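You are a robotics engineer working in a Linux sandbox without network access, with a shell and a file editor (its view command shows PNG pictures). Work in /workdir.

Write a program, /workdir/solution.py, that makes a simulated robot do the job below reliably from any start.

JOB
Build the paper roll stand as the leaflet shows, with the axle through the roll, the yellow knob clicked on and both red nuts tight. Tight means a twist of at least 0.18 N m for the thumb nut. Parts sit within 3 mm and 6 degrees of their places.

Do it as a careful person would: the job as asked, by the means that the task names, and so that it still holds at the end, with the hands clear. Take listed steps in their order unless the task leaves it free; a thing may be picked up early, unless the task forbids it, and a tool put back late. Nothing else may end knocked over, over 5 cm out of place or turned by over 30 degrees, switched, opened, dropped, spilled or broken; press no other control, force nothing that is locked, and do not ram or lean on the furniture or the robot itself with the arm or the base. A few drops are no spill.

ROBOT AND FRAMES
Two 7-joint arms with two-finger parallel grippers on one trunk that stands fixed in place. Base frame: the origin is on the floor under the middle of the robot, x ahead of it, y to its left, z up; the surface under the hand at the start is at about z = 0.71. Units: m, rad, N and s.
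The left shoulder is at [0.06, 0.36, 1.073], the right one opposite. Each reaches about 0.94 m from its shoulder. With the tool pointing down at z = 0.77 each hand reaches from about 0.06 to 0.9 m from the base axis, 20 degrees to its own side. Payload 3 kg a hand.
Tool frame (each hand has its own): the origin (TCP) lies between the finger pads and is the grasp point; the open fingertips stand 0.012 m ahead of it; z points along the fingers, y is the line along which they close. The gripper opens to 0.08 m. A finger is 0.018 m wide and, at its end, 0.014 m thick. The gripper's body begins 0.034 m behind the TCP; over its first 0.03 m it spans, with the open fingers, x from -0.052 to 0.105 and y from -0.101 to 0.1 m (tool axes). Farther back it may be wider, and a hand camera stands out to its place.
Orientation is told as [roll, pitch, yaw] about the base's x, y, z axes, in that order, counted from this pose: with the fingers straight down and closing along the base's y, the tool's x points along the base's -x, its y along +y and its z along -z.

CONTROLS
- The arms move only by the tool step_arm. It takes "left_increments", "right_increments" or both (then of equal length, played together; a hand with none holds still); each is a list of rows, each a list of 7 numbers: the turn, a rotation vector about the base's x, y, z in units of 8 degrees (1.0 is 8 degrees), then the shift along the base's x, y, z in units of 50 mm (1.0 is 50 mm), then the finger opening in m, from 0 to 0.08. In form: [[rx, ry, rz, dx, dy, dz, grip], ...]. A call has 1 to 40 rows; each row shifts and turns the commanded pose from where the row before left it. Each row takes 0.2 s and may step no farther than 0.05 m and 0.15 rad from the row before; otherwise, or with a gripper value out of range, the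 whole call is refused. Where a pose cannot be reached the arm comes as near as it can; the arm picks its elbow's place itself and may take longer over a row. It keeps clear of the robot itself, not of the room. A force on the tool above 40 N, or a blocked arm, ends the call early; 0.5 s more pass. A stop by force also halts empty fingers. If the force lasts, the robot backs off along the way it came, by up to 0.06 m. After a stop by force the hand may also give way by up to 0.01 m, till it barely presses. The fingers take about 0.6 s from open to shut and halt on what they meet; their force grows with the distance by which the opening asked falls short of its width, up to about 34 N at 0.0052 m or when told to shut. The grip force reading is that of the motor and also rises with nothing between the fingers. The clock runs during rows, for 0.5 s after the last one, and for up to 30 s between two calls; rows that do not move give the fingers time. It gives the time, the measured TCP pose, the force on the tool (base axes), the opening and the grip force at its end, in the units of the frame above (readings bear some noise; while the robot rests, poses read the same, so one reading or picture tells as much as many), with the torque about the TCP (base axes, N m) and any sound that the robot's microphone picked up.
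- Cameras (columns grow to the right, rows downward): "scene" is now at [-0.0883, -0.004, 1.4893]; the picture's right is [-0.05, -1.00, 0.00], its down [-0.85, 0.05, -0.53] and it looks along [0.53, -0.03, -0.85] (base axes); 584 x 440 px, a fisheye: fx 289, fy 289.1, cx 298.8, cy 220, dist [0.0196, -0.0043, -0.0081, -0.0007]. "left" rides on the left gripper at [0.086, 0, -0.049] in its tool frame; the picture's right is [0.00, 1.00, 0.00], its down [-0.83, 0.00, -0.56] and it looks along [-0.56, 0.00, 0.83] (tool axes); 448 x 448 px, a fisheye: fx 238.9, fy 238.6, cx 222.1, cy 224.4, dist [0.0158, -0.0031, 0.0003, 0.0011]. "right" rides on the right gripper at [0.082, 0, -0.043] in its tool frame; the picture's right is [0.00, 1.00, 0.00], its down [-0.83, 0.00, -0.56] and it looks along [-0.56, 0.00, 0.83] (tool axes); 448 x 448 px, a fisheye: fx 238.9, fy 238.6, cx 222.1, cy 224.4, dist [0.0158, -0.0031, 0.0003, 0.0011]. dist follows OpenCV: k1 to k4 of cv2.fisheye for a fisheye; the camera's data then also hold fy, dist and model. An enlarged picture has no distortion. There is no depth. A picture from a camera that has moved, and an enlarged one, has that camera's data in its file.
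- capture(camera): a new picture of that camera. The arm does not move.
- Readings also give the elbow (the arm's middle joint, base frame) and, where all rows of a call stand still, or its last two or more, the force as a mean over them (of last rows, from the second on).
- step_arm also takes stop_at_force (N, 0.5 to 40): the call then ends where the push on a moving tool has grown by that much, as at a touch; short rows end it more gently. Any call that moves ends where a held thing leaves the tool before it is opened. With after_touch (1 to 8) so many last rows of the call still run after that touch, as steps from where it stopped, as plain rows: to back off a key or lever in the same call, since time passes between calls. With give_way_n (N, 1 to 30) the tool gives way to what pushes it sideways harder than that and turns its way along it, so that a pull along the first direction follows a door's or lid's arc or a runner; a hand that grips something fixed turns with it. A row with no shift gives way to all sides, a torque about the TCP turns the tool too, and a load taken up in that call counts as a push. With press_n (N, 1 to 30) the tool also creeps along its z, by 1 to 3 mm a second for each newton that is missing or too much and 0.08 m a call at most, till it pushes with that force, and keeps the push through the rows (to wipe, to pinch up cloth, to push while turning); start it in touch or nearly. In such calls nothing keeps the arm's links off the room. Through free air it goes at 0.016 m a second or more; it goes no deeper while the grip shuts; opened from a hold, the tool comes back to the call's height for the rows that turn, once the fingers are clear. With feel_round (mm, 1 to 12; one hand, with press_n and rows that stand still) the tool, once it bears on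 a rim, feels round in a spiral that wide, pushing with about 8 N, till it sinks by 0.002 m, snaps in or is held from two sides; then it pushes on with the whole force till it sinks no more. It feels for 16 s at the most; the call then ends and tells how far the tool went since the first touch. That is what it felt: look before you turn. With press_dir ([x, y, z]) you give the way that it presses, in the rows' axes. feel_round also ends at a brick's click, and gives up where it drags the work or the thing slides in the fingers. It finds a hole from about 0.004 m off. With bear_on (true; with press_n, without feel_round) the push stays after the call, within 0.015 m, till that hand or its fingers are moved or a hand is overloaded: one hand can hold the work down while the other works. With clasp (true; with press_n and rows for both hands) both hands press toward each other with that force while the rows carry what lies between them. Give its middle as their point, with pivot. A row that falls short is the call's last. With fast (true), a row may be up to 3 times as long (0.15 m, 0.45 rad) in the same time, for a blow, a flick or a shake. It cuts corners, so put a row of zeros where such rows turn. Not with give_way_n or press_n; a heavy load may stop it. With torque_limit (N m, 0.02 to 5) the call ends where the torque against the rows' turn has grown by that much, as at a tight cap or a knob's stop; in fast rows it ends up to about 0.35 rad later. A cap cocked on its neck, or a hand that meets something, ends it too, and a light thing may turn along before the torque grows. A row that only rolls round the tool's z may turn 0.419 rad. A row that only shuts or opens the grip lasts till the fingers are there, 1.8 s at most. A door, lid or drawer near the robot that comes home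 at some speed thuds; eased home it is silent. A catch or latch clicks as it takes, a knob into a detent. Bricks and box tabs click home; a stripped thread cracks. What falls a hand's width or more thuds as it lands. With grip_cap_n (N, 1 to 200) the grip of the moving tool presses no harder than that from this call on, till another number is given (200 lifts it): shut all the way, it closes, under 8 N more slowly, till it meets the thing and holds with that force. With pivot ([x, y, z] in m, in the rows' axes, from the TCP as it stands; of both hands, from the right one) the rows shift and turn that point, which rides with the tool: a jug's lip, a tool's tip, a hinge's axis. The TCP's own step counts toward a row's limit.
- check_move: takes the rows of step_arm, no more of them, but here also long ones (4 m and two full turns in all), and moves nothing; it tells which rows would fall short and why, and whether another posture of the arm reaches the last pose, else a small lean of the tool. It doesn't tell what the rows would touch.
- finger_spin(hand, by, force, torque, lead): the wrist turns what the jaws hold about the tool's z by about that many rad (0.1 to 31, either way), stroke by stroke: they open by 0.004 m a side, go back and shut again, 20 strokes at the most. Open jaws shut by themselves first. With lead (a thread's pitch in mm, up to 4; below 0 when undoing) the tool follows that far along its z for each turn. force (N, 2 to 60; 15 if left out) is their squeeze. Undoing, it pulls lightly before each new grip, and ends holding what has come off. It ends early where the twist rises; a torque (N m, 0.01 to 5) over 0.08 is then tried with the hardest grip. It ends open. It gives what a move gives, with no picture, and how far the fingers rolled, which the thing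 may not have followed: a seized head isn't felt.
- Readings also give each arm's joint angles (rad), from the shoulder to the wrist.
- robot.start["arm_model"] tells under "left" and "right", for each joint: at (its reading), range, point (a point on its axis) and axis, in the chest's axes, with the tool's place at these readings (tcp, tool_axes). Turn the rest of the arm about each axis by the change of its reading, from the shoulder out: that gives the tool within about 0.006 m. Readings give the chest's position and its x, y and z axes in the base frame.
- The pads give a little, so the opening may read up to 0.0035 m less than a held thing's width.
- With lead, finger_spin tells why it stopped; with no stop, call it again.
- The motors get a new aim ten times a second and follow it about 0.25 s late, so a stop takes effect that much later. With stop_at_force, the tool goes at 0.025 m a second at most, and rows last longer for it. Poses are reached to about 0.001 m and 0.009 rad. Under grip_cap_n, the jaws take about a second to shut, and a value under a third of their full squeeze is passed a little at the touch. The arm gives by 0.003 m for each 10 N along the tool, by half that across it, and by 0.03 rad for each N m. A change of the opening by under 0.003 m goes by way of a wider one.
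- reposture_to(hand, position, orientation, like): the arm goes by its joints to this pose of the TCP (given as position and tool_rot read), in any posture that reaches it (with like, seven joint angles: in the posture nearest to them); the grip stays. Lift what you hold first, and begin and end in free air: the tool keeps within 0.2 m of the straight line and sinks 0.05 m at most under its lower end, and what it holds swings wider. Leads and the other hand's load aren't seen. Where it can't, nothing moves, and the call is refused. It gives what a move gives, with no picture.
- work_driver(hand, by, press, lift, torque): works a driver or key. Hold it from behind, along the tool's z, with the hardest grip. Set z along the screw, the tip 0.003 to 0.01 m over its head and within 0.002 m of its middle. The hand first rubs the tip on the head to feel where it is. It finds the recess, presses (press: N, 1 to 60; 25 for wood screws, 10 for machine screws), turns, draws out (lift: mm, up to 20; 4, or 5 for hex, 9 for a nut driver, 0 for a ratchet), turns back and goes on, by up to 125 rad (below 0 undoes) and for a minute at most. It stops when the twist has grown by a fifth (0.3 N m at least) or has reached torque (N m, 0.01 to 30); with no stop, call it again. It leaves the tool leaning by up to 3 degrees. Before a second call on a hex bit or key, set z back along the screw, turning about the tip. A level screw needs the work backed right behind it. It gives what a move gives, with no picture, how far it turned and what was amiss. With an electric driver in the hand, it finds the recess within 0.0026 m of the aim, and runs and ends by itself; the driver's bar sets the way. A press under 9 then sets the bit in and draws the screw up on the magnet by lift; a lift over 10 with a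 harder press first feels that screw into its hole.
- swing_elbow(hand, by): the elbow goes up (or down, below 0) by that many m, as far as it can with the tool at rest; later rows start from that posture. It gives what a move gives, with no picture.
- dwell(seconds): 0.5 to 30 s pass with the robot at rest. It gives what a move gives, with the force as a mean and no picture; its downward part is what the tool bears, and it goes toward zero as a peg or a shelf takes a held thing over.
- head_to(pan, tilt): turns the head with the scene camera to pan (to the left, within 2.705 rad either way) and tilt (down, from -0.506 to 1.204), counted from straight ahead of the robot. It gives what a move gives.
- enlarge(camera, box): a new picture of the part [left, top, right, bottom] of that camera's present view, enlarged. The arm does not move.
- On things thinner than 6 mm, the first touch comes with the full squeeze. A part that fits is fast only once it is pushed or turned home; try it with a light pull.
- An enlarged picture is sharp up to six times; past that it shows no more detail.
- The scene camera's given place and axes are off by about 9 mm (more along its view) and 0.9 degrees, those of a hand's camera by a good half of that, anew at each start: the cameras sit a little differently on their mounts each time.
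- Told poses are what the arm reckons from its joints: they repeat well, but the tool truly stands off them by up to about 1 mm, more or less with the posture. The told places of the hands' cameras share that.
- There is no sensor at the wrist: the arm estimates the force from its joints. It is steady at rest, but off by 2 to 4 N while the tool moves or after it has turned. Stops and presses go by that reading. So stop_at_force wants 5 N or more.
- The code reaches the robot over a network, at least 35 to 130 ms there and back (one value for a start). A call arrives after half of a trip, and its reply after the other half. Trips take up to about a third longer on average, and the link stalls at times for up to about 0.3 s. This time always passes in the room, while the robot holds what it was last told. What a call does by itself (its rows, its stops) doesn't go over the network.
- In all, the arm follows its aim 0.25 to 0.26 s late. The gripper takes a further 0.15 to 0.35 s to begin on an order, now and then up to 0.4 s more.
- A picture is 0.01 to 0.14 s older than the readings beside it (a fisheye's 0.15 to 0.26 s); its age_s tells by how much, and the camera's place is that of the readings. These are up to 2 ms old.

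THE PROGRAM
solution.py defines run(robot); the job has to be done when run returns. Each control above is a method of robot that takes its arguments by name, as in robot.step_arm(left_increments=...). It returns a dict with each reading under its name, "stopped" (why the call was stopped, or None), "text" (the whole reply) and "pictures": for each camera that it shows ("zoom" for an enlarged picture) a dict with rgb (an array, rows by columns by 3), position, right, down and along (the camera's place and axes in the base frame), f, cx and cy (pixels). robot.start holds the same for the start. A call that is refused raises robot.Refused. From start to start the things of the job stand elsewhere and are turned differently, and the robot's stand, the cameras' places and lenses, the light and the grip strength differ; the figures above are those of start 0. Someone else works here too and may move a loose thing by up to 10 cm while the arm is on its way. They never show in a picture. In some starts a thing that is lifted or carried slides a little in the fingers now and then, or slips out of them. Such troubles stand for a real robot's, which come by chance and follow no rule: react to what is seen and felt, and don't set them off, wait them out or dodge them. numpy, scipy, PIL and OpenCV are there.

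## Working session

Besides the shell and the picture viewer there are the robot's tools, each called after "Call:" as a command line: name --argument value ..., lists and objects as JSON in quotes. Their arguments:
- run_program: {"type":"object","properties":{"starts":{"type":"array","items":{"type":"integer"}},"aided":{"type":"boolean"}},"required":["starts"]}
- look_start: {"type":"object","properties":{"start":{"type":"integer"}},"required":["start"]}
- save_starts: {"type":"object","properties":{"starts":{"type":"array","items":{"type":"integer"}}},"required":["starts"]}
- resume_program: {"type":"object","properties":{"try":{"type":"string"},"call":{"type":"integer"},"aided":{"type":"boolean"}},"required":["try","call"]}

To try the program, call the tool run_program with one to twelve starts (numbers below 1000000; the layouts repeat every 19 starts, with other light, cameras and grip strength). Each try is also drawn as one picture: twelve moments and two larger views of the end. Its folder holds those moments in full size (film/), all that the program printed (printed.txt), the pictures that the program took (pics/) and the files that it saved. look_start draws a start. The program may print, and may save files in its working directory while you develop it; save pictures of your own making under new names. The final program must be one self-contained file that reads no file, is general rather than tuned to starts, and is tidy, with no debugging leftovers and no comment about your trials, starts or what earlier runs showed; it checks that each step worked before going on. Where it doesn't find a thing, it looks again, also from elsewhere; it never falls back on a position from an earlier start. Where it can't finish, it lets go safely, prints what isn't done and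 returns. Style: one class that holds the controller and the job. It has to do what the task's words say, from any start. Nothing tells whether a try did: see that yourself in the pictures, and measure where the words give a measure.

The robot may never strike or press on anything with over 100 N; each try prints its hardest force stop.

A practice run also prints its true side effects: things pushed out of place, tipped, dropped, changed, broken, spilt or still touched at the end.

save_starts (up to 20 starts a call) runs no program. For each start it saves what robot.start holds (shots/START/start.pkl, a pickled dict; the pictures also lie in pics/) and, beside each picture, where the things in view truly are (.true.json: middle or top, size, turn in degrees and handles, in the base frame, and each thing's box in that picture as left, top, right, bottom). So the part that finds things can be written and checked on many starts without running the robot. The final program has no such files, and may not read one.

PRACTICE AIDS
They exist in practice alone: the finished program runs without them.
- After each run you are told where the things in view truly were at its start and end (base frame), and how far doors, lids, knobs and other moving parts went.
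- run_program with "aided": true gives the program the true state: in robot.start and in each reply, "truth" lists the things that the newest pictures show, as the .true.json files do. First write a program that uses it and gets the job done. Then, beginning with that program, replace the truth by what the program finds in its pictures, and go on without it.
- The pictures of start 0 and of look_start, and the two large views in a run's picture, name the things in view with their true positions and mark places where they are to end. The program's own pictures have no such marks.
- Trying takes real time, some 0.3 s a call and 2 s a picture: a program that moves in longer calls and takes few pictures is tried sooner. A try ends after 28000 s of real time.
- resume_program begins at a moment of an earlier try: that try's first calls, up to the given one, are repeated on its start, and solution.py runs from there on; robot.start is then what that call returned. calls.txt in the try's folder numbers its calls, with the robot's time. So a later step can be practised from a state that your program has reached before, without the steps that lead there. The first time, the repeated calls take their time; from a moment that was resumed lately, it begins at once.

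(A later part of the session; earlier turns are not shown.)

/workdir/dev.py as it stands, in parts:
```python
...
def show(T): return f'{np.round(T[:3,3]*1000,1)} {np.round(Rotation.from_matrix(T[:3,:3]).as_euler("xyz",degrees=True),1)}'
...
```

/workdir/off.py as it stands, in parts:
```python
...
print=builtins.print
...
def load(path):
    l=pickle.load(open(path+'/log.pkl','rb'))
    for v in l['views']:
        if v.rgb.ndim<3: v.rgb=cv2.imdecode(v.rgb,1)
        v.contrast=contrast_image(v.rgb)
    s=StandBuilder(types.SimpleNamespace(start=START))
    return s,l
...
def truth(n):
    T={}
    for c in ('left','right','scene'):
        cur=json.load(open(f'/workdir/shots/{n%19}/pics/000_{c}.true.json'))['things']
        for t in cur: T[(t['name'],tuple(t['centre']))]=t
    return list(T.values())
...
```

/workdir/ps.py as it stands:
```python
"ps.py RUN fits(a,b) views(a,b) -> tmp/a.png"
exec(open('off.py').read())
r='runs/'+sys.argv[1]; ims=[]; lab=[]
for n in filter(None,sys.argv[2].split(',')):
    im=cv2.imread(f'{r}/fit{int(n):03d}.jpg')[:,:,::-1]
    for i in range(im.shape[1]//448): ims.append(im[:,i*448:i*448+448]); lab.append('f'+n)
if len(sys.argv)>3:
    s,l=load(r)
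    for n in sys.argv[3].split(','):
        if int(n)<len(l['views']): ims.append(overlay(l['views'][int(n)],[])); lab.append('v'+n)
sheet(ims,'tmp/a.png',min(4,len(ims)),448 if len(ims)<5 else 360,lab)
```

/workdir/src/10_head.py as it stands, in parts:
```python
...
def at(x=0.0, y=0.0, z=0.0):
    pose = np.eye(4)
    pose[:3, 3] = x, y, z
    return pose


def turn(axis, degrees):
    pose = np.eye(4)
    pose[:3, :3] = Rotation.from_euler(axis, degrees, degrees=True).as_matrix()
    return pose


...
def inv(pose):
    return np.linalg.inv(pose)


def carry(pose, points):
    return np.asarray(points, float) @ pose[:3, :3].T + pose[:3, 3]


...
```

```bash
cd /workdir && grep -n "def parking_place\|def parked\|back=0.07\|NEAR" src/*.py | cut -c1-150; python3 ps.py 028_start8 95,96 73,74,72 && cp tmp/a.png tmp/b.png; python3 ps.py 028_start17 "" 100,101,102,103,104,105,106,107
```

```text
src/10_head.py:22:NEAR = 0.36  # nearer than this to its shoulder, a hand is cramped
src/10_head.py:333:    return cv2.remap(image, pixels[..., 0], pixels[..., 1], cv2.INTER_LINEAR, borderMode=cv2.BORDER_REPLICATE)
src/20_body.py:157:        wider = np.maximum(radii, np.minimum(np.minimum(radii[0] + steps, radii[-1] + steps[::-1]), NEAR))
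src/20_body.py:161:            low = self.held[hand] in SMALL or radius < NEAR - 0.01
src/20_body.py:171:    def parking_place(self, hand):
src/20_body.py:172:        return at(*SHOULDER[hand], 1.06) @ turn("z", -SIDE[hand] * np.degrees(POSTURE[0])) @ at(NEAR) @ down(0, 15)
src/20_body.py:174:    def parked(self, hand):
src/20_body.py:182:            if self.twist(hand) < 1.7 or np.linalg.norm(goal[:2, 3] - SHOULDER[hand]) < NEAR:
src/30_find.py:213:        if (index := self.best_of(hand, map(goal, grasps), [name, *self.riders(name)], back=0.07)) is None:
src/40_job.py:92:                   *(NEAR - reach(hand, -SIDE[hand] * STUD_X, STUD_Y) for hand in HANDS), 0)
```

View /workdir/tmp/b.png

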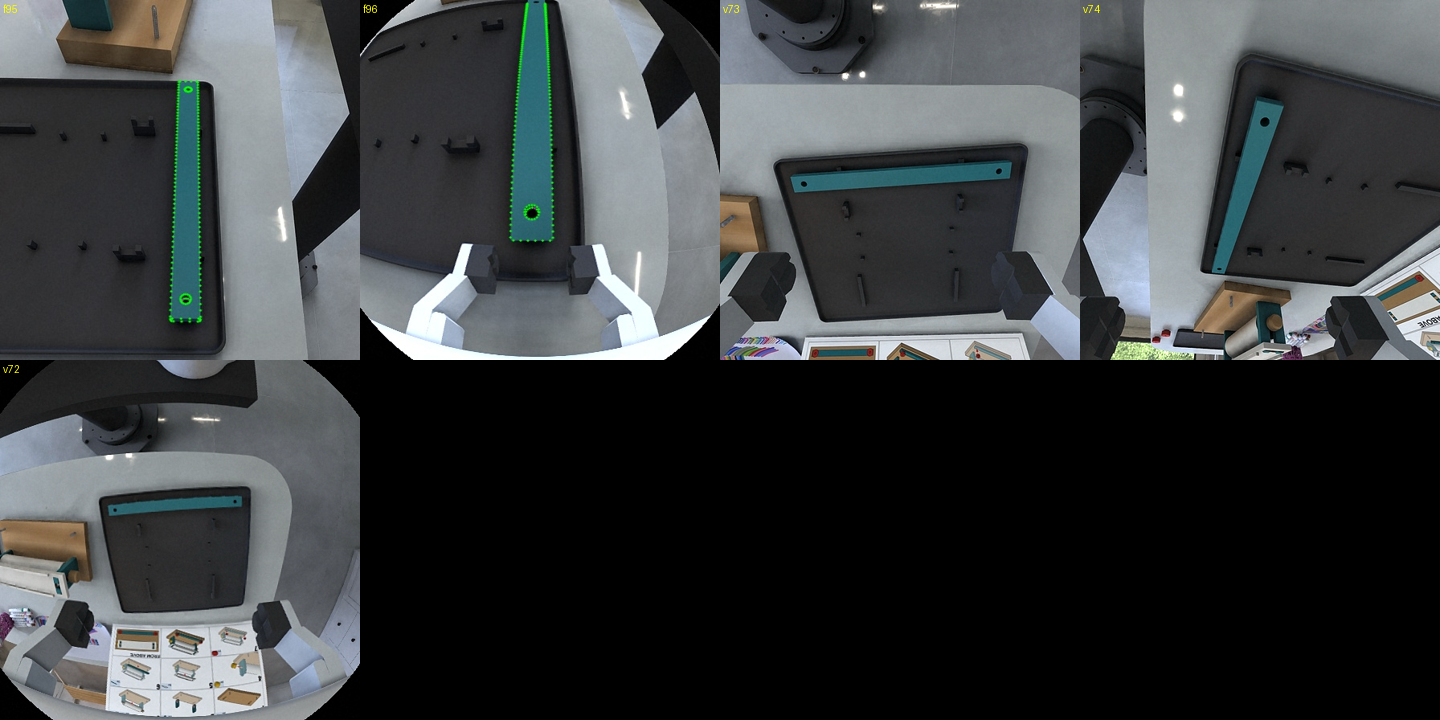

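```bash
cd /workdir && cat > tmp/x.py <<'E'
exec(open('off.py').read())
for n in range(19):
    T={t['name']:t for t in truth(n)}
    k=[x for x in T if 'large' in x]
    if not k: print(n,None); continue
    tr=T[k[0]]; P=at(*tr['centre'])@turn('z',tr['yaw'])
    print(n,tr['size'],[ (x[-5:],(carry(inv(P),T[x]['centre'])*1000)[:2].round(),T[x]['yaw']-tr['yaw']) for x in ('paper clamp bar','wooden axle','drawing paper roll','pen ledge') if x in T])
for r in (8,14,16,11,15,17):
    s,l=load(f'runs/028_start{r}'); w=pickle.load(open(f'runs/028_start{r}/mark_8.pkl','rb'))['where']
    print(r,show(inv(w['large tray'])@w['bar']))
E
python3 tmp/x.py; grep -n "bar" src_v3/40_job.py | grep fetch
```

```text
0 None
1 None
2 [0.33, 0.31, 0.019] [('p bar', array([  -1., -123.]), 0.0), (' axle', array([  1., -74.]), -90.0), (' roll', array([ 0., -6.]), -90.0), ('ledge', array([ 0., 85.]), 0.0)]
3 [0.33, 0.31, 0.019] [('p bar', array([   0., -124.]), 0.0), (' axle', array([  1., -74.]), 270.0), (' roll', array([ 0., -6.]), 270.0), ('ledge', array([253., 154.]), 177.0)]
4 None
5 [0.33, 0.31, 0.019] [('p bar', array([   0., -124.]), 0.0), (' axle', array([  1., -74.]), 270.0), (' roll', array([ 0., -6.]), 270.0), ('ledge', array([-22., 106.]), 166.0)]
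6 None
7 None
8 [0.33, 0.31, 0.019] [('p bar', array([  -1., -123.]), 0.0), (' axle', array([ -0., -74.]), -90.0), (' roll', array([-0., -6.]), -90.0), ('ledge', array([-6., 73.]), 1.0)]
9 [0.33, 0.31, 0.019] [('p bar', array([   1., -125.]), 0.0), (' axle', array([  1., -74.]), 270.0), (' roll', array([-0., -6.]), 270.0), ('ledge', array([ 37., 134.]), -5.0)]
10 [0.33, 0.31, 0.019] [('p bar', array([  -0., -124.]), 0.0), (' axle', array([ -1., -74.]), 270.0), (' roll', array([-0., -6.]), 270.0), ('ledge', array([-78., 121.]), 175.0)]
11 [0.33, 0.31, 0.019] [('p bar', array([   2., -123.]), 0.0), (' axle', array([  1., -74.]), -90.0), (' roll', array([ 1., -6.]), -90.0), ('ledge', array([-52., 148.]), 175.0)]
12 [0.33, 0.31, 0.019] [('p bar', array([   1., -124.]), 0.0), (' axle', array([  1., -75.]), -90.0), (' roll', array([ 0., -6.]), -90.0), ('ledge', array([ 98., 109.]), -19.0)]
13 None
14 [0.33, 0.31, 0.019] [('p bar', array([  -1., -124.]), 0.0), (' axle', array([ -0., -75.]), -90.0), (' roll', array([-0., -6.]), -90.0), ('ledge', array([ 0., 85.]), 0.0)]
15 [0.33, 0.31, 0.019] [('p bar', array([  -0., -123.]), 0.0), (' axle', array([  0., -74.]), 270.0), (' roll', array([-0., -6.]), 270.0), ('ledge', array([-0., 85.]), 0.0)]
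16 None
17 [0.33, 0.31, 0.019] [('p bar', array([  -1., -124.]), 0.0), (' axle', array([  0., -75.]), 270.0), (' roll', array([-0., -6.]), 270.0), ('ledge', array([ 51., 107.]), -7.0)]
18 None
8 [ -0.1 125.4  12.5] [  0.   -0.1 180. ]
14 [ -1.7 121.1  11.9] [  -0.3    0.2 -180. ]
16 [  0.5 125.7  12. ] [  0.1  -0.1 179.9]
11 [ -2.7 124.5  11.2] [   0.3    0.  -180. ]
15 [ -2.  125.4  12. ] [   0.2   -0.  -180. ]
17 [ -2.4 125.2  11.8] [   0.3    0.1 -179.9]
298:            self.fetch("left", "bar", at(-0.136, 0, 0.0155) @ down(180, 50))
```

```bash
cd /workdir && for d in runs/026_start*; do if grep -q "begin mount_bar" $d/log.txt; then echo "=== $d"; awk '/begin mount_bar/,/begin (start_nut|mount_nut)/' $d/log.txt | grep "meas\|>>>\|seat" | cut -c1-130 | sed 's/| board.*//' | sed -n '3,12p'; fi; done
```

```text
=== runs/026_start1
 meas 96-98 #280 bar 0.88/0.88/0.88 [ 0.3 -0.4 -2. ] [-0.2 -0.5  0.3] 
 meas 99-101 #283 bar 0.89/0.90/0.89 [-0.   0.1  0.4] [0.6 0.3 0.2] 
 meas 102-104 #286 bar 0.89/0.91/0.90 [ 0.3  0.4 -0.1] [0.1 0.1 0. ] 
 meas 105-107 #289 bar 0.90/0.91/0.90 [-0.1 -0.  -0.1] [ 0.1  0.  -0. ] 
 meas 108-110 #292 bar 0.90/0.91/0.90 [ 0.1 -0.4  0.2] [ 0.  -0.  -0.1] 
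 meas 111-111 #298 bar 0.83 [0.1 0.5 0.5] [ 0.  -0.2 -0. ] 
  seat bar [-0.6  0.3  0.5] [ 0.  -0.2 -0.2]
=== runs/026_start10
 meas 150-152 #417 bar 0.89/0.90/0.89 [ 0.6  0.2 -4.4] [-0.1 -0.4  0.3] 
 meas 153-155 #421 bar 0.89/0.91/0.89 [-0.2  0.1  0.5] [ 0.6  0.4 -0. ] 
 meas 156-158 #424 bar 0.90/0.91/0.90 [0.1 0.  0.4] [ 0. -0.  0.] 
 meas 159-161 #427 bar 0.90/0.91/0.89 [-0.  -0.3  0. ] [ 0.  0. -0.] 
 meas 162-164 #430 bar 0.90/0.91/0.90 [ 0.2  0.2 -0.3] [0.1 0.2 0. ] 
 meas 165-167 #433 bar 0.90/0.91/0.90 [ 0.3  0.6 -0.2] [0.  0.1 0.1] 
 meas 168-168 #439 bar 0.85 [-0.7 -0.2 -0.7] [ 0.1 -0.5  0.3] 
  seat bar [-1.  -0.6 -0.8] [ 0.1 -0.4  0.2]
=== runs/026_start12
 meas 100-102 #269 bar 0.31/0.44/0.72 [0. 0. 0.] [-0.  0.  0.] 
!! ['mount_bar:1416', 'measure:1620', 'measure:950']
>>> Trouble: the board is not where it was.
 meas 103-103 #287 board 0.82 [-1.7  2.9  1.3] [-0.1  0.3 -0.2]
 meas 105-105 #300 bar 0.78 [-0.8 -1.3 -0.7] [-0.5 -0.2  0.1]
 meas 106-106 #302 bar 0.89 [-0.4  0.2  0. ] [ 0.1 -0.2  0. ]
>>> Trouble: the fingers did not close on the bar as they should.
 meas 108-108 #326 bar 0.82 [-0.9 -1.4 -1.2] [-0.5 -0.2  0.1]
 meas 109-109 #328 bar 0.88 [-0.6  0.4  0.9] [ 0.2 -0.1  0. ]
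>>> Trouble: the fingers did not close on the bar as they should.
=== runs/026_start14
 meas 101-103 #288 bar 0.89/0.89/0.89 [ 0.4 -0.2 -2.3] [-0.2 -0.7  0.5] 
 meas 104-106 #291 bar 0.89/0.90/0.89 [-0.3 -0.   0.4] [0.5 0.3 0.1] 
 meas 107-109 #294 bar 0.89/0.91/0.89 [0.5 0.1 0.1] [0. 0. 0.] 
 meas 110-112 #297 bar 0.90/0.91/0.90 [-0.1  0.2  0.4] [ 0.1 -0.2 -0. ] 
 meas 113-113 #304 bar 0.83 [ 0.2 -0.1  0.6] [ 0.  -0.3 -0.1] 
  seat bar [-0.2 -0.4  0.4] [ 0.1 -0.3 -0.2]
=== runs/026_start2
 meas 105-107 #335 bar 0.90/0.90/0.90 [-1.   0.9 -9.5] [ 1.   2.4 -0.2] 
 meas 108-110 #338 bar 0.90/0.90/0.90 [ 0.   0.2 -0.2] [ 0.4  0.2 -0.1] 
 meas 111-113 #342 bar 0.90/0.90/0.90 [ 0.1 -0.3  0.2] [-0. -0. -0.] 
 meas 114-116 #345 bar 0.90/0.90/0.90 [-0.1 -0.3  0. ] [-0.  0. -0.] 
 meas 117-119 #348 bar 0.91/0.91/0.91 [0.1 0.3 0.2] [-0.2  0.2  0. ] 
 meas 120-122 #351 bar 0.91/0.91/0.91 [ 0.2 -0.2  0.3] [-0. -0. -0.] 
 meas 123-123 #358 bar 0.86 [-0.4  0.3  0.5] [ 0.   0.  -0.1] 
  seat bar [-0.6  0.4  0.6] [-0.   0.1 -0.1]
=== runs/026_start3
>>> Trouble: the left hand did not arrive (it fell short).
>>> Trouble: it found no way there; nothing moved.
>>> Trouble: it found no way there; nothing moved.
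>>> Trouble: it found no way there; nothing moved.
>>> Trouble: it found no way there; nothing moved.
>>> Trouble: it found no way there; nothing moved.
 #412 t=705 step_arm {} l [311.3 579.5 735.9] F[ 1.1 -0.7  4. ] T[-0.01 -0.05 -0.12] o21.3 stops so far: 1, the hardest at 40 N st
>>> Trouble: the left hand did not arrive (stopped in row 11 (left hand): the force on the tool passed its limit at 40 N (the read
>>> Not done: the bar, setting on the right nut, tightening the right nut, setting on the left nut, tightening the left nut.
=== runs/026_start4
 meas 124-126 #440 bar 0.88/0.91/0.90 [ -1.2   0.4 -13.1] [1.2 4.2 0.2] 
 meas 127-129 #444 bar 0.88/0.90/0.88 [0.4 0.3 0.3] [-0.2  0.5 -0. ] 
 meas 130-132 #447 bar 0.88/0.90/0.88 [-0.2 -0.   0. ] [-0.   0.1  0. ] 
 meas 133-135 #450 bar 0.88/0.90/0.87 [-0.1 -0.1  0.2] [-0. -0. -0.] 
 meas 136-138 #453 bar 0.88/0.88/0.88 [ 0.2 -0.1  0.2] [-0.3  0.2 -0. ] 
 meas 139-141 #456 bar 0.88/0.89/0.88 [-0.4  0.2 -0.1] [-0.  0.  0.] 
 meas 142-142 #462 bar 0.84 [0.1 0.1 0.6] [0.1 0.  0. ] 
  seat bar [-0.   0.2  0.6] [ 0.1  0.  -0.1]
=== runs/026_start7
 meas 99-101 #271 bar 0.88/0.88/0.88 [ 0.4  0.2 -4.9] [-0.5 -0.9  0.2] 
 meas 102-104 #274 bar 0.88/0.89/0.88 [-0.3 -0.1  0.2] [-0.1  0.1  0.1] 
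 meas 105-107 #278 bar 0.88/0.89/0.88 [ 0.4  0.  -0.3] [-0.   0.1 -0. ] 
 meas 108-110 #281 bar 0.88/0.89/0.87 [-0.1 -0.3 -0.2] [-0.   0.1 -0. ] 
 meas 111-113 #284 bar 0.88/0.89/0.88 [0.2 0.4 0.7] [0.2 0.1 0. ] 
 meas 114-116 #287 bar 0.88/0.89/0.88 [-0.2 -0.1 -0.2] [0.  0.1 0. ] 
 meas 117-117 #294 bar 0.85 [0.4 0.2 0.2] [ 0.  -0.  -0.2] 
  seat bar [0.2 0.  0.2] [-0.  -0.  -0.3]
=== runs/026_start9
 meas 121-123 #380 bar 0.89/0.89/0.89 [ 0.8  0.3 -4.7] [ 0.  -1.4 -0.1] 
 meas 124-126 #383 bar 0.85/0.88/0.86 [-0.1  0.1  0.3] [0.4 0.4 0.1] 
 meas 127-129 #386 bar 0.85/0.87/0.85 [ 0.  -0.2  0.4] [ 0.  -0.  -0.1] 
 meas 130-132 #389 bar 0.85/0.87/0.85 [-0.1  0.2 -0.2] [0.  0.1 0. ] 
 meas 133-135 #392 bar 0.87/0.87/0.87 [ 0.2 -0.   0.4] [ 0.1  0.1 -0.1] 
 meas 136-138 #395 bar 0.87/0.87/0.87 [ 0.1 -0.1 -0.2] [-0.   0.1  0.1] 
 meas 139-139 #401 bar 0.82 [ 0.5 -0.   0.2] [ 0.  0. -0.] 
  seat bar [ 0.2 -0.4  0.3] [ 0.  -0.  -0.2]
```

```bash
cd /workdir && awk '/begin mount_roll/,0' runs/028_start12/log.txt | grep -v "check\|dwell\|^== T\|^ fit" | cut -c1-190 | sed -n '13,52p'; grep -n "axle" runs/028_start18/log.txt | cut -c1-200 | sed -n '10,24p'
```

```text
 #151 t=275 step_arm {'stop_at_force': 9} l [615.  706.4 745.6] F[-1.2 -1.7 -1. ] T[ 0.11 -0.2  -0.04] o27.0 
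 meas 55-55 #152 roll 0.89 [ 0.1 -0.  -0. ] [ 0. -0. -0.]
 #153 t=283 step_arm {'stop_at_force': 9} l [632.1 537.1 744.9] F[0.2 1.3 0.8] T[0.08 0.1  0.03] o27.0 
 meas 56-56 #154 roll 0.89 [ 0.1 -0.2  0.2] [ 0. -0. -0.]
 #155 t=285 step_arm {'stop_at_force': 9} l [634.8 520.7 742.9] F[-1.  -0.5 -1.2] T[ 0.03 -0.04  0.05] o27.0 
 meas 57-57 #159 axle 0.80 [-0.3 -0.3 -2.3] [-0.   0.7 -0.2] | roll 0.86 [-1.9  0.5 -0.8] [0.  0.5 0.1]
 meas 58-58 #165 roll 0.91 [1.3 0.4 0.5] [-0.   0.3 -0. ]
 meas 59-59 #167 roll 0.91 [-1.1  0.1  0.1] [ 0. -0. -0.]
 #169 t=305 step_arm {'stop_at_force': 9} l [651.  372.6 746.5] F[ 0.5 -0.2 -0.1] T[-0.01  0.14  0.21] o67.0 
 meas 60-62 #175 roll 0.46/0.84/0.83 [ 2.5  0.1 -3.4] [ -0.  -11.3   0.2] | board 0.77/0.79 [-0.7 -1.   0.4] [ 0.1  0.1 -0. ]
 meas 63-65 #177 roll 0.83/0.83/0.83 [-0.2  0.  -0.1] [ 0. -0.  0.] | board 0.79/0.80 [-0.1 -0.  -0.2] [-0.1 -0.1  0. ]
 meas 66-68 #180 roll 0.86/0.87/0.86 [-0.6 -0.2  0.2] [-0.  0.  0.] | board 0.81/0.81 [-0.2 -0.1 -0.1] [-0.  -0.1  0.1]
  lined [ 0.56 -0.7  -0.24 -0.84 -0.5  -0.2 ]
 #181 t=325 step_arm {'stop_at_force': 9} l [606.4   4.4 777.5] F[ 0.1  1.3 -0.3] T[-0.04  0.    0.13] o55.4 
 meas 69-71 #185 roll 0.88/0.88 [ 0.7  0.6 -1.4] [ 0.   0.2 -0. ] | axle 0.23/0.62/0.56 [-2.1  1.1  0.7] [ 0.1 -4.2 -2.7] | board 0.82/0.82 [0.4 0.1 0.4] [ 0.  0. -0.]
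  seat axle [0.  1.4 0.4] [ 0.2 -4.3 -2.7]
!! ['mount_roll:1357', 'confirm:1666', 'confirm:989']
>>> Trouble: the axle does not sit in its place.
recover {'left': None, 'right': None} set()
recovered {'left': None, 'right': None}
 meas 72-72 #199 roll 0.92 [-1.   0.1 -0.1] [-0.  -0.1  0. ]
 meas 73-73 #203 roll 0.92 [0.3 0.5 0.2] [-0.   0.1 -0.1]
 meas 74-74 #205 roll 0.90 [ 0.2 -0.2 -0.3] [-0.  -0.2  0.1]
 #207 t=365 step_arm {'stop_at_force': 9} l [604.3 -21.4 775.5] F[ 0.6 -0.1  0.6] T[0.15 0.07 0.03] o67.0 
 #212 t=374 step_arm {'stop_at_force': 6} l [651.7 344.5 766.9] F[-2.4 -4.8 -1.3] T[ 0.29 -0.21 -0.01] o55.7 stopped in row 4 (left hand): the force on the tool changed by as much as was ask
 #213 t=375 step_arm {} l [651.9 345.4 766.2] F[-1.6 -3.2 -0.9] T[ 0.44 -0.07 -0.03] o71.6 heard: thud, thud, thud, thud
 #214 t=377 step_arm {} l [652.1 345.5 816.6] F[-0.3 -3.  -2.4] T[ 0.32  0.17 -0.15] o71.6 heard: thud
 examine roll views 53 True [644.6 382.8 765.9] [  0.    3.7 -85.3] 0.78 0.78 0.78 0.78 0.78
 examine axle views 55 True [632.3 537.3 778.9] [  0.    5.6 -84.9] 0.30 0.27 0.42 0.72 0.73 0.33 0.25 0.53 0.45 0.37 0.27 0.15 0.12 0.15
 meas 77-79 #232 axle 0.61/0.60/0.60 [ 0.8 -0.4  1.5] [-0.   0.6 -0.1]
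 meas 80-82 #234 axle 0.65/0.65/0.65 [0.2 0.1 0.6] [0. 0. 0.]
 #236 t=408 step_arm {'stop_at_force': 9} l [630.5 547.6 784.1] F[-2.7  1.4 -0.2] T[ 0.19 -0.15 -0.15] o38.6 
 #241 t=419 step_arm {'stop_at_force': 9} l [632.1 544.3 781.9] F[-2.   0.9  3. ] T[-0.2   0.02 -0.11] o27.0 stopped in row 4 (left hand): the force on the tool changed by as much as was ask
 meas 83-85 #242 roll 0.54/0.51/0.50 [0. 0. 0.] [-0.  0. -0.]
!! ['mount_roll:1337', 'thread_roll:1332', 'push_axle:1304', 'measure:1681', 'measure:970']
>>> Trouble: the roll is not where it was.
recover {'left': 'axle', 'right': None} {'roll'}
 spot roll view 60 [643.3 380.7 766.9] [-0.  -3.4 94.7] 0.91*1.0 0.91*1.0 0.91*1.0 0.91*1.0 0.91*1.0 0.91*1.0 0.91*1.0 0.91*1.0
 examine roll views 61 True [645.2 381.2 765.8] [-0.  -3.7 94.9] 0.73 0.73 0.72 0.73 0.73
recovered {'left': None, 'right': None}
105:recover {'left': None, 'right': None} {'axle'}
108: examine axle views 61 False [467.8  78.6 753.1] [  0.   -6.7 -86.6] 0.43 0.34 0.30 0.23 0.21 0.27 0.25 0.33 0.34 0.27 0.24 0.27 0.23 0.24
109: fit 83 #249 v[61, 62] axle 0.41 [0. 0. 0.] [ 0. -0.  0.] [0.49, 0.4]
110: spot axle view 63 [488.3 541.2 743.2] [ 17.   -3.5 -96. ] 0.89*1.0 0.89*1.0 0.89*1.0 0.88*1.0 0.88*1.0 0.87*1.0 0.87*1.0 0.87*1.0
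111: examine axle views 64 True [486.  551.  743.4] [  0.    4.2 -94.5] 0.67 0.58 0.66 0.47 0.64
112: fit 84 #258 v[64, 65] axle 0.61 [-0.  0. -0.] [-0. -0. -0.] [0.86, 0.47]
121: meas 89-91 #290 axle 0.52/0.51/0.53 [ 0. -0.  0.] [-0.  0.  0.]
123:>>> Trouble: the axle is not where it was.
125:recover {'left': None, 'right': None} {'axle'}
127: spot axle view 72 [491.4 559.5 726.5] [-17.    0.6 -95.4] 0.90*1.0 0.90*1.0 0.90*1.0 0.90*1.0 0.90*1.0 0.90*0.9 0.90*0.9 0.89*1.0
128: examine axle views 73 True [492.  559.7 728.7] [  0.    1.6 -95.3] 0.87 0.87 0.87 0.72 0.68
129: fit 92 #305 v[73, 74] axle 0.87 [ 0. -0. -0.] [ 0.  0. -0.] [0.88, 0.87]
132: meas 94-94 #315 axle 0.83 [2.  0.3 0.4] [-0.   0.2 -0.1]
133: meas 95-95 #318 axle 0.78 [-0.3 -0.1  0.4] [0.  0.1 0. ]
135: meas 96-98 #329 axle 0.78/0.76/0.71 [-1.4  0.6  0.4] [-0.   5.1 -1.3] | roll 0.89/0.87 [-0.1 -1.5 -2.1] [ 0.  -0.6 -0. ]
```

```bash
cd /workdir && awk '/begin mount_roll/,/begin mount_knob/' runs/028_start18/log.txt | grep -v "check\|dwell\|^== T\|^ fit\|recover" | cut -c1-200 | sed -n '2,34p'; for s in 11 17 18; do grep -B3 -A6 "fork. is not where" runs/028_start$s/log.txt | grep "meas\|spot\|exam" | cut -c1-150; done
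```

```text
 meas 50-50 #167 roll 0.87 [-1.8  2.5 -0.1] [-0.   0.4 -0.1]
 meas 51-51 #171 axle 0.84 [-1.2  1.6  0.5] [-0.   0.2 -0.1]
 meas 52-52 #173 axle 0.75 [0.3 0.5 0.3] [-0.  0. -0.]
 #175 t=324 step_arm {'stop_at_force': 9} l [410.9 478.2 732.3] F[ 0.6 -0.8  0.7] T[0.11 0.05 0.19] o38.5 
 meas 53-55 #182 axle 0.81/0.76/0.81 [0.4 0.6 0.3] [ 0.  -0.2 -0.6] | roll 0.90/0.90 [ 0.9 -1.6 -1.2] [ 0.  -0.4 -0.2]
 meas 56-58 #185 axle 0.86/0.85/0.85 [-1.7  0.4 -0.1] [ 0.   0.1 -0. ] | roll 0.86/0.86 [-1.4  0.5 -0.2] [ 0.  -0.1 -0.1]
 meas 59-61 #188 axle 0.85/0.84/0.85 [-0.1 -0.   0.5] [0. 0. 0.] | roll 0.85/0.85 [-0.2  0.2  0.2] [-0. -0.  0.]
  lined [ 0.16  0.32 -0.35]
 #189 t=344 step_arm {'stop_at_force': 9} l [515.2 695.4 745.2] F[-0.8 -0.2  0.1] T[ 0.01 -0.05  0.05] o27.2 
 meas 62-62 #190 roll 0.90 [ 0.8  0.4 -0.5] [-0.  -0.   0.3]
 #191 t=347 step_arm {'stop_at_force': 9} l [506.5 655.5 744.2] F[ 0.1  0.6 -2.1] T[ 0.09  0.2  -0.07] o27.2 
 meas 63-63 #192 roll 0.90 [ 0.1  0.1 -0.1] [0. 0. 0.]
 #193 t=355 step_arm {'stop_at_force': 9} l [480.4 488.2 743.7] F[ 0.6 -0.8  1.5] T[ 0.17 -0.11  0.01] o27.2 
 meas 64-64 #194 roll 0.90 [ 0.1 -0.   0.1] [ 0.  0. -0.]
 #195 t=357 step_arm {'stop_at_force': 9} l [476.5 470.7 741.9] F[-0.8 -0.3  0.6] T[-0.33 -0.01  0.05] o27.2 
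 meas 65-65 #199 axle 0.78 [ 0.5  1.7 -0.7] [-0.   0.8 -0.1] | roll 0.85 [-1.7  1.1  1.1] [-0.   0.3 -0.2]
 meas 66-66 #205 roll 0.90 [1.2 0.4 0.2] [-0.   0.2 -0.1]
 meas 67-67 #207 roll 0.90 [-1.1 -0.2 -0.1] [-0. -0.  0.]
 #209 t=377 step_arm {'stop_at_force': 9} l [456.3 324.3 747.7] F[ 0.7 -0.6  1.3] T[-0.03 -0.08  0.12] o67.1 
 meas 68-70 #216 roll 0.40/0.84/0.84 [ 1.7  0.6 -4.5] [  0.  -12.7  -0.5] | board 0.85/0.85 [-1.1  0.4  1. ] [-0.   0.2  0. ]
 meas 71-73 #218 roll 0.84/0.85/0.84 [-0.3 -0.   0. ] [ 0.  -0.1  0. ] | board 0.84/0.84 [-0.1 -0.3 -0.5] [ 0.  -0.1  0. ]
 meas 74-76 #222 roll 0.86/0.86/0.86 [-0.  -0.3  0.2] [-0.   0.  -0.1] | board 0.85/0.85 [ 0.2 -0.4 -0.4] [ 0.  -0.1  0.1]
 meas 77-79 #226 roll 0.86/0.87/0.86 [-0.1  0.1  0. ] [ 0.   0.  -0.1] | board 0.85/0.85 [ 0.1 -0.  -0. ] [ 0. -0. -0.]
  lined [-0.18 -0.22  1.59 -0.76 -0.27  0.6 ]
 #227 t=402 step_arm {'stop_at_force': 9} l [472.5 -54.3 777.1] F[-0.6 -1.4 -2.5] T[-0.12 -0.09 -0.16] o54.9 
 meas 80-82 #232 roll 0.46/0.87/0.87 [0. 0. 0.] [-0.  0.  0.] | axle 0.24/0.38/0.35 [0. 0. 0.] [-0.  0.  0.] | board 0.84/0.85 [ 0.  0. -0.] [ 0. -0. -0.]
!! ['mount_roll:1355', 'measure:1681', 'measure:970']
>>> Trouble: the axle is not where it was.
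 #239 t=421 reposture_to {'hand': 'left'} l [ 357.1  563.1 1059.9] F[ 0.4  0.1 -1.9] T[ 0.21 -0.05 -0.21] o79.9[-0.59 -0.4  -0.01  2.48 -0.    1.33  0.  ] 
 examine axle views 61 False [467.8  78.6 753.1] [  0.   -6.7 -86.6] 0.43 0.34 0.30 0.23 0.21 0.27 0.25 0.33 0.34 0.27 0.24 0.27 0.23 0.24
 spot axle view 63 [488.3 541.2 743.2] [ 17.   -3.5 -96. ] 0.89*1.0 0.89*1.0 0.89*1.0 0.88*1.0 0.88*1.0 0.87*1.0 0.87*1.0 0.87*1.0
 examine axle views 64 True [486.  551.  743.4] [  0.    4.2 -94.5] 0.67 0.58 0.66 0.47 0.64
 meas 85-85 #264 roll 0.73 [ 1.2 -0.4 -9.9] [ 0.  -0.8 -0.4]
 meas 101-103 #301 ledge 0.77/0.77/0.77 [-0.1  0.2  0. ] [ 0.3 -0.1  0. ] | fork1 0.75/0.75 [0.1 1.4 0.5] [-1.   0.2  0.3] | fork2 0.59/0.60/0.58 [-0.
 meas 104-106 #305 ledge 0.76/0.76/0.76 [-0.  0. -0.] [-0.  0. -0.] | fork1 0.69/0.66/0.66 [-0. -0.  0.] [-0.  0.  0.] | fork2 0.54/0.53/0.54 [0. 0. 0
!! ['mount_ledge:1427', 'line_up:1668', 'line_up:1075', 'measure:1681', 'measure:970']
 spot board view 77 [593.1 -42.6 730. ] [   0.    -0.  -103.4] 0.85*1.0 0.48*0.8 0.43*0.6
 meas 107-107 #323 board 0.82 [-0.5  0.8  0.2] [-0.   0.  -0.1]
 meas 114-116 #355 ledge 0.76/0.76/0.76 [-0.1 -0.1  0.6] [ 0.3 -0.1 -0. ] | fork1 0.73/0.73 [0.1 1.2 0.1] [-1.1  0.2  0.3] | fork2 0.59/0.60/0.60 [-0.
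 meas 117-119 #359 ledge 0.76/0.76/0.76 [-0.  0.  0.] [-0.  0.  0.] | fork1 0.63/0.59/0.66 [ 0.  0. -0.] [-0.  0. -0.] | fork2 0.54/0.54/0.54 [0. 0. 0
!! ['mount_ledge:1427', 'line_up:1668', 'line_up:1075', 'measure:1681', 'measure:970']
 spot board view 90 [593.4 -42.9 729.7] [   0.    -0.  -103.5] 0.85*1.0 0.51*0.8 0.42*0.5
 meas 120-120 #376 board 0.81 [-0.9  0.6  0.5] [-0.  0. -0.]
 meas 96-98 #265 ledge 0.77/0.77/0.77 [-0.7 -0.1  0.2] [-0.2 -0.  -0. ] | fork1 0.57/0.53/0.57 [-0.5 -1.3  0.3] [-0.1 -0.   0.1] | fork2 0.82/0.82 [-0
 meas 99-101 #268 ledge 0.76/0.76/0.75 [ 0. -0.  0.] [0. 0. 0.] | fork1 0.52/0.49/0.49 [ 0.  0. -0.] [0. 0. 0.] | fork2 0.80/0.80 [0. 0. 0.] [0. 0. 0.
!! ['mount_ledge:1427', 'line_up:1668', 'line_up:1075', 'measure:1681', 'measure:970']
 spot board view 72 [582.8 -40.  729.7] [  0.   0. -88.] 0.88*1.0 0.44*0.7 0.38*0.7
 meas 102-102 #287 board 0.83 [-0.5  0.7  0.4] [-0.   0.  -0.2]
 meas 112-114 #321 ledge 0.75/0.75/0.75 [-0.   0.1 -0.1] [ 0.1 -0.   0. ] | fork1 0.60/0.60/0.60 [-0.1 -0.2  0. ] [-0.   0.1 -0. ] | fork2 0.83/0.83 [
 meas 115-117 #324 ledge 0.75/0.75/0.74 [ 0. -0.  0.] [-0.  0.  0.] | fork1 0.49/0.49/0.49 [ 0.  0. -0.] [-0.  0.  0.] | fork2 0.80/0.80 [ 0. -0.  0.]
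!! ['mount_ledge:1427', 'line_up:1668', 'line_up:1075', 'measure:1681', 'measure:970']
 spot board view 87 [582.4 -40.  729.8] [  0.   0. -88.] 0.88*1.0 0.40*0.4 0.39*0.7
 meas 118-118 #341 board 0.83 [-0.5  1.4  0.3] [-0.  -0.  -0.2]
 meas 30-30 #113 fork2 0.87 [ 1.2  0.9 -0. ] [ 0.1 -0.1  0. ]
 meas 31-33 #115 fork2 0.16/0.15/0.16 [-0.  0. -0.] [ 0.  0. -0.]
!! ['mount_fork:1180', 'fetch:1053', 'take:1026', 'measure:1681', 'measure:970']
 spot fork2 view 26 [ 406.1 -398.3  719.9] [-5.5 -1.1  2.4] 0.90*1.0 0.90*1.0 0.90*1.0 0.90*1.0 0.90*1.0 0.90*1.0 0.89*1.0 0.89*1.0
 examine fork2 views 27 True [ 407.8 -397.   720.9] [-0.2  0.   2.4] 0.88 0.88 0.88 0.88 0.88
```

```bash
cd /workdir && sed -n '209,216p' runs/028_start18/calls.txt; grep -n "heard" runs/028_start18/log.txt | cut -c1-160 | head; python3 ps.py 028_start18 65,66,67,69,84; for d in runs/02[68]_start*; do echo -n "$d "; awk '/begin mount_roll/,/begin mount_knob/' $d/log.txt | grep -m1 "roll .*| board" | cut -c1-90; echo; done | grep roll
```

```text
209 377.0 s step_arm
210 378.6 s step_arm
211 382.7 s step_arm
212 383.0 s check_move
213 387.3 s step_arm
214 388.5 s step_arm
215 388.6 s capture
216 388.7 s enlarge
runs/026_start1  meas 56-58 #172 roll 0.84/0.84/0.84 [ 0.7  0.4 -0.4] [ 0.  -0.1 -0. ] | board 0.85/0.85 [
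runs/026_start10  meas 59-61 #162 roll 0.88/0.88/0.88 [1.9 0.7 0.1] [ 0.  -0.1  0. ] | board 0.85/0.85 [-1.
runs/026_start12  meas 59-61 #163 roll 0.84/0.84/0.84 [ 1.3 -0.6 -1. ] [-0.  -0.1 -0. ] | board 0.78/0.78 [
runs/026_start14  meas 59-61 #165 roll 0.86/0.86/0.86 [ 1.3  0.2 -0.4] [ 0.  0. -0.] | board 0.88/0.88 [-1.
runs/026_start2  meas 56-58 #190 roll 0.89/0.89/0.89 [ 0.4  0.1 -0.2] [ 0.  -0.1 -0. ] | board 0.80/0.80 [
runs/026_start3  meas 78-80 #264 roll 0.87/0.87/0.87 [ 1.2  0.6 -0.7] [ 0.  -0.2 -0.1] | board 0.78/0.78 [
runs/026_start4  meas 80-82 #308 roll 0.87/0.87/0.87 [ 0.9  0.1 -0.1] [ 0.  -0.1 -0.1] | board 0.85/0.85 [
runs/026_start7  meas 59-61 #166 roll 0.87/0.87/0.87 [ 1.1  0.  -0.7] [-0.  -0.4 -0. ] | board 0.83/0.81 [
runs/026_start9  meas 80-82 #276 roll 0.85/0.85/0.85 [ 2.9  1.3 -0.9] [ 0.  -0.  -0.1] | board 0.82/0.82 [
runs/028_start11  meas 69-71 #217 roll 0.87/0.88/0.87 [ 0.1  0.7 -0.4] [ 0.  -0.1  0. ] | board 0.86/0.86 [
runs/028_start12  meas 60-62 #175 roll 0.46/0.84/0.83 [ 2.5  0.1 -3.4] [ -0.  -11.3   0.2] | board 0.77/0.7
runs/028_start13  meas 63-65 #219 roll 0.86/0.85/0.85 [ 1.4  0.1 -0.5] [ 0.  -0.1 -0. ] | board 0.88/0.88 [
runs/028_start14  meas 60-62 #176 roll 0.85/0.85/0.85 [ 1.2 -1.1 -0.4] [-0.  -0.   0.1] | board 0.88/0.88 [
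runs/028_start15  meas 63-65 #200 roll 0.83/0.82/0.83 [-0.   1.2 -0.7] [ 0.  -0.3  0.1] | board 0.82/0.82 [
runs/028_start16  meas 70-72 #215 roll 0.88/0.88/0.88 [ 1.  -0.9 -0.2] [-0.  -0.1 -0.2] | board 0.86/0.86 [
runs/028_start17  meas 64-66 #184 roll 0.86/0.78/0.86 [ 1.1  0.5 -1. ] [ 0.  -0.7  0.1] | board 0.86/0.86 [
runs/028_start18  meas 68-70 #216 roll 0.40/0.84/0.84 [ 1.7  0.6 -4.5] [  0.  -12.7  -0.5] | board 0.85/0.8
runs/028_start3  meas 69-71 #207 roll 0.84/0.84/0.83 [ 0.8  0.2 -0.1] [ 0.  -0.1 -0. ] | board 0.68/0.76/0
runs/028_start5  meas 57-59 #197 roll 0.82/0.82/0.82 [ 0.1 -0.  -0.8] [-0.  -0.3  0. ] | board 0.86/0.87 [
runs/028_start8  meas 57-59 #189 roll 0.86/0.86/0.86 [ 0.4  0.1 -0. ] [0.  0.  0.1] | board 0.86/0.86 [-2.
runs/028_start9  meas 71-73 #228 roll 0.85/0.85/0.85 [ 2.8  0.6 -1. ] [ 0.  -0.3  0.1] | board 0.83/0.83 [
```

View /workdir/tmp/a.png

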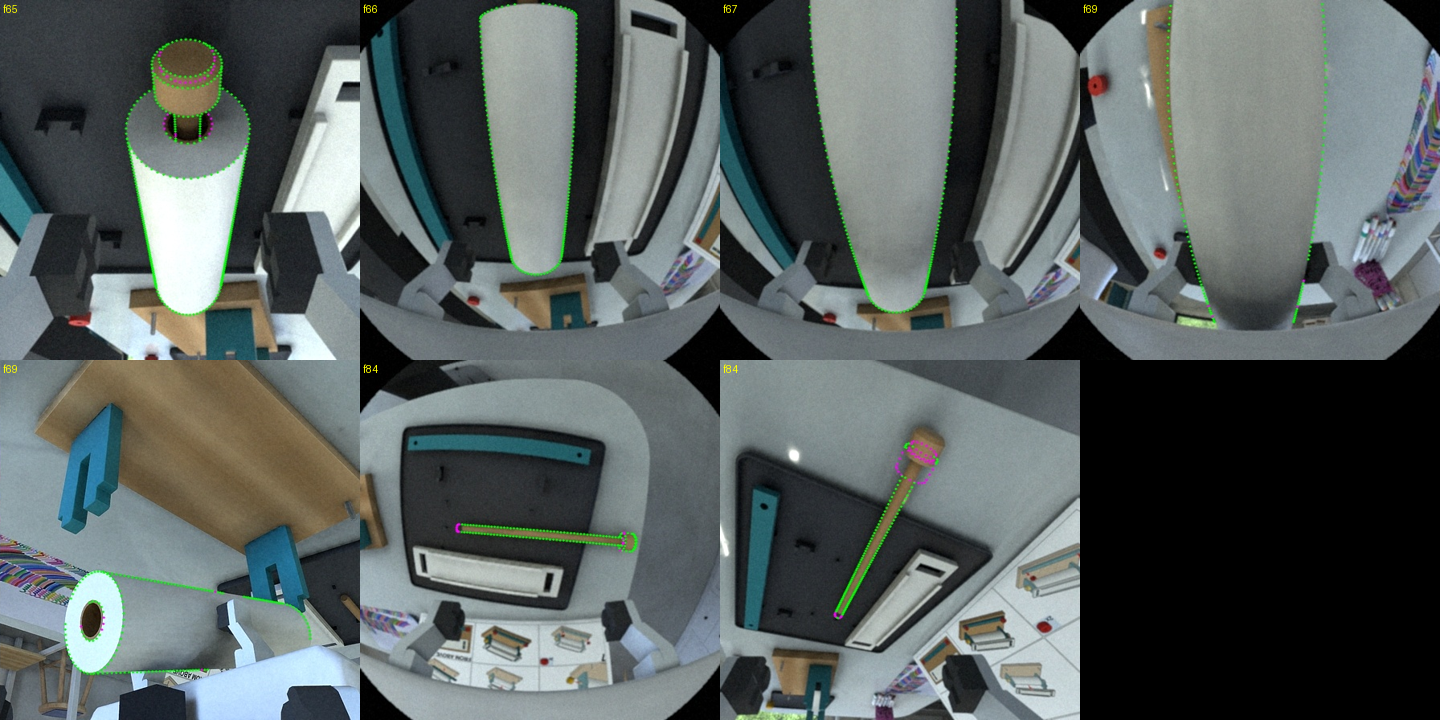

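```bash
cd /workdir && python3 ps.py 028_start17 99 && cp tmp/a.png tmp/b.png && python3 ps.py 028_start11 104 && python3 -c "
import cv2,numpy as np
cv2.imwrite('tmp/a.png',np.hstack([cv2.imread('tmp/b.png'),cv2.imread('tmp/a.png')]))"; for d in runs/02[68]_start*; do awk '/begin mount_roll/,/begin mount_knob/' $d/log.txt | grep -m1 "| axle .*| board" | sed 's/.*| axle/axle/; s/| board.*//' ; done
```

```text
axle 0.72/0.75/0.73 [-1.8 -0.1  0.1] [0.  0.5 0.6] 
axle 0.73 [-0.7  0.1  1. ] [0.  0.2 0.4] 
axle 0.83 [-1.7 -0.5  0.2] [0.  0.2 0.9] 
axle 0.81 [-1.7 -0.6 -0.2] [0.  0.4 0.9] 
axle 0.72/0.73/0.72 [-1.8  0.2  0.5] [0.  0.6 0.5] 
axle 0.71/0.72/0.72 [-1.1 -0.7  0.5] [-0.  -0.4  0.5] 
axle 0.79 [-1.3  0.   0.5] [0.  0.4 0.6] 
axle 0.76 [-1.7  0.1  0.2] [0.  1.9 2.5] 
axle 0.77 [-2.3  0.8  0.4] [0.  0.1 0.4] 
axle 0.76 [1.3 1.2 2.3] [ 0.  -0.9 -0.8] 
axle 0.23/0.62/0.56 [-2.1  1.1  0.7] [ 0.1 -4.2 -2.7] 
axle 0.78 [-2.9 -0.2  0.6] [0.  0.4 0.9] 
axle 0.78 [-3.4 -0.5  0.3] [0.  0.5 1.1] 
axle 0.82 [-3.4 -0.1  0.5] [0.  0.6 1. ] 
axle 0.79 [-1.6  0.8  1.1] [ 0.  -0.3 -0.6] 
axle 0.82 [-1.5 -0.   0.3] [0.  1.5 1.4] 
axle 0.24/0.38/0.35 [0. 0. 0.] [-0.  0.  0.] 
axle 0.58/0.68/0.65 [0.  0.2 1.3] [ 0.  -0.9 -0.3] 
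axle 0.73 [-2.6 -0.3  0.4] [0.  1.3 1.8] 
axle 0.79 [-1.7 -0.4  0.1] [0.  0.5 0.9] 
axle 0.73 [-1.5 -0.9  1. ] [-0.  -0.3  0.5] 
```

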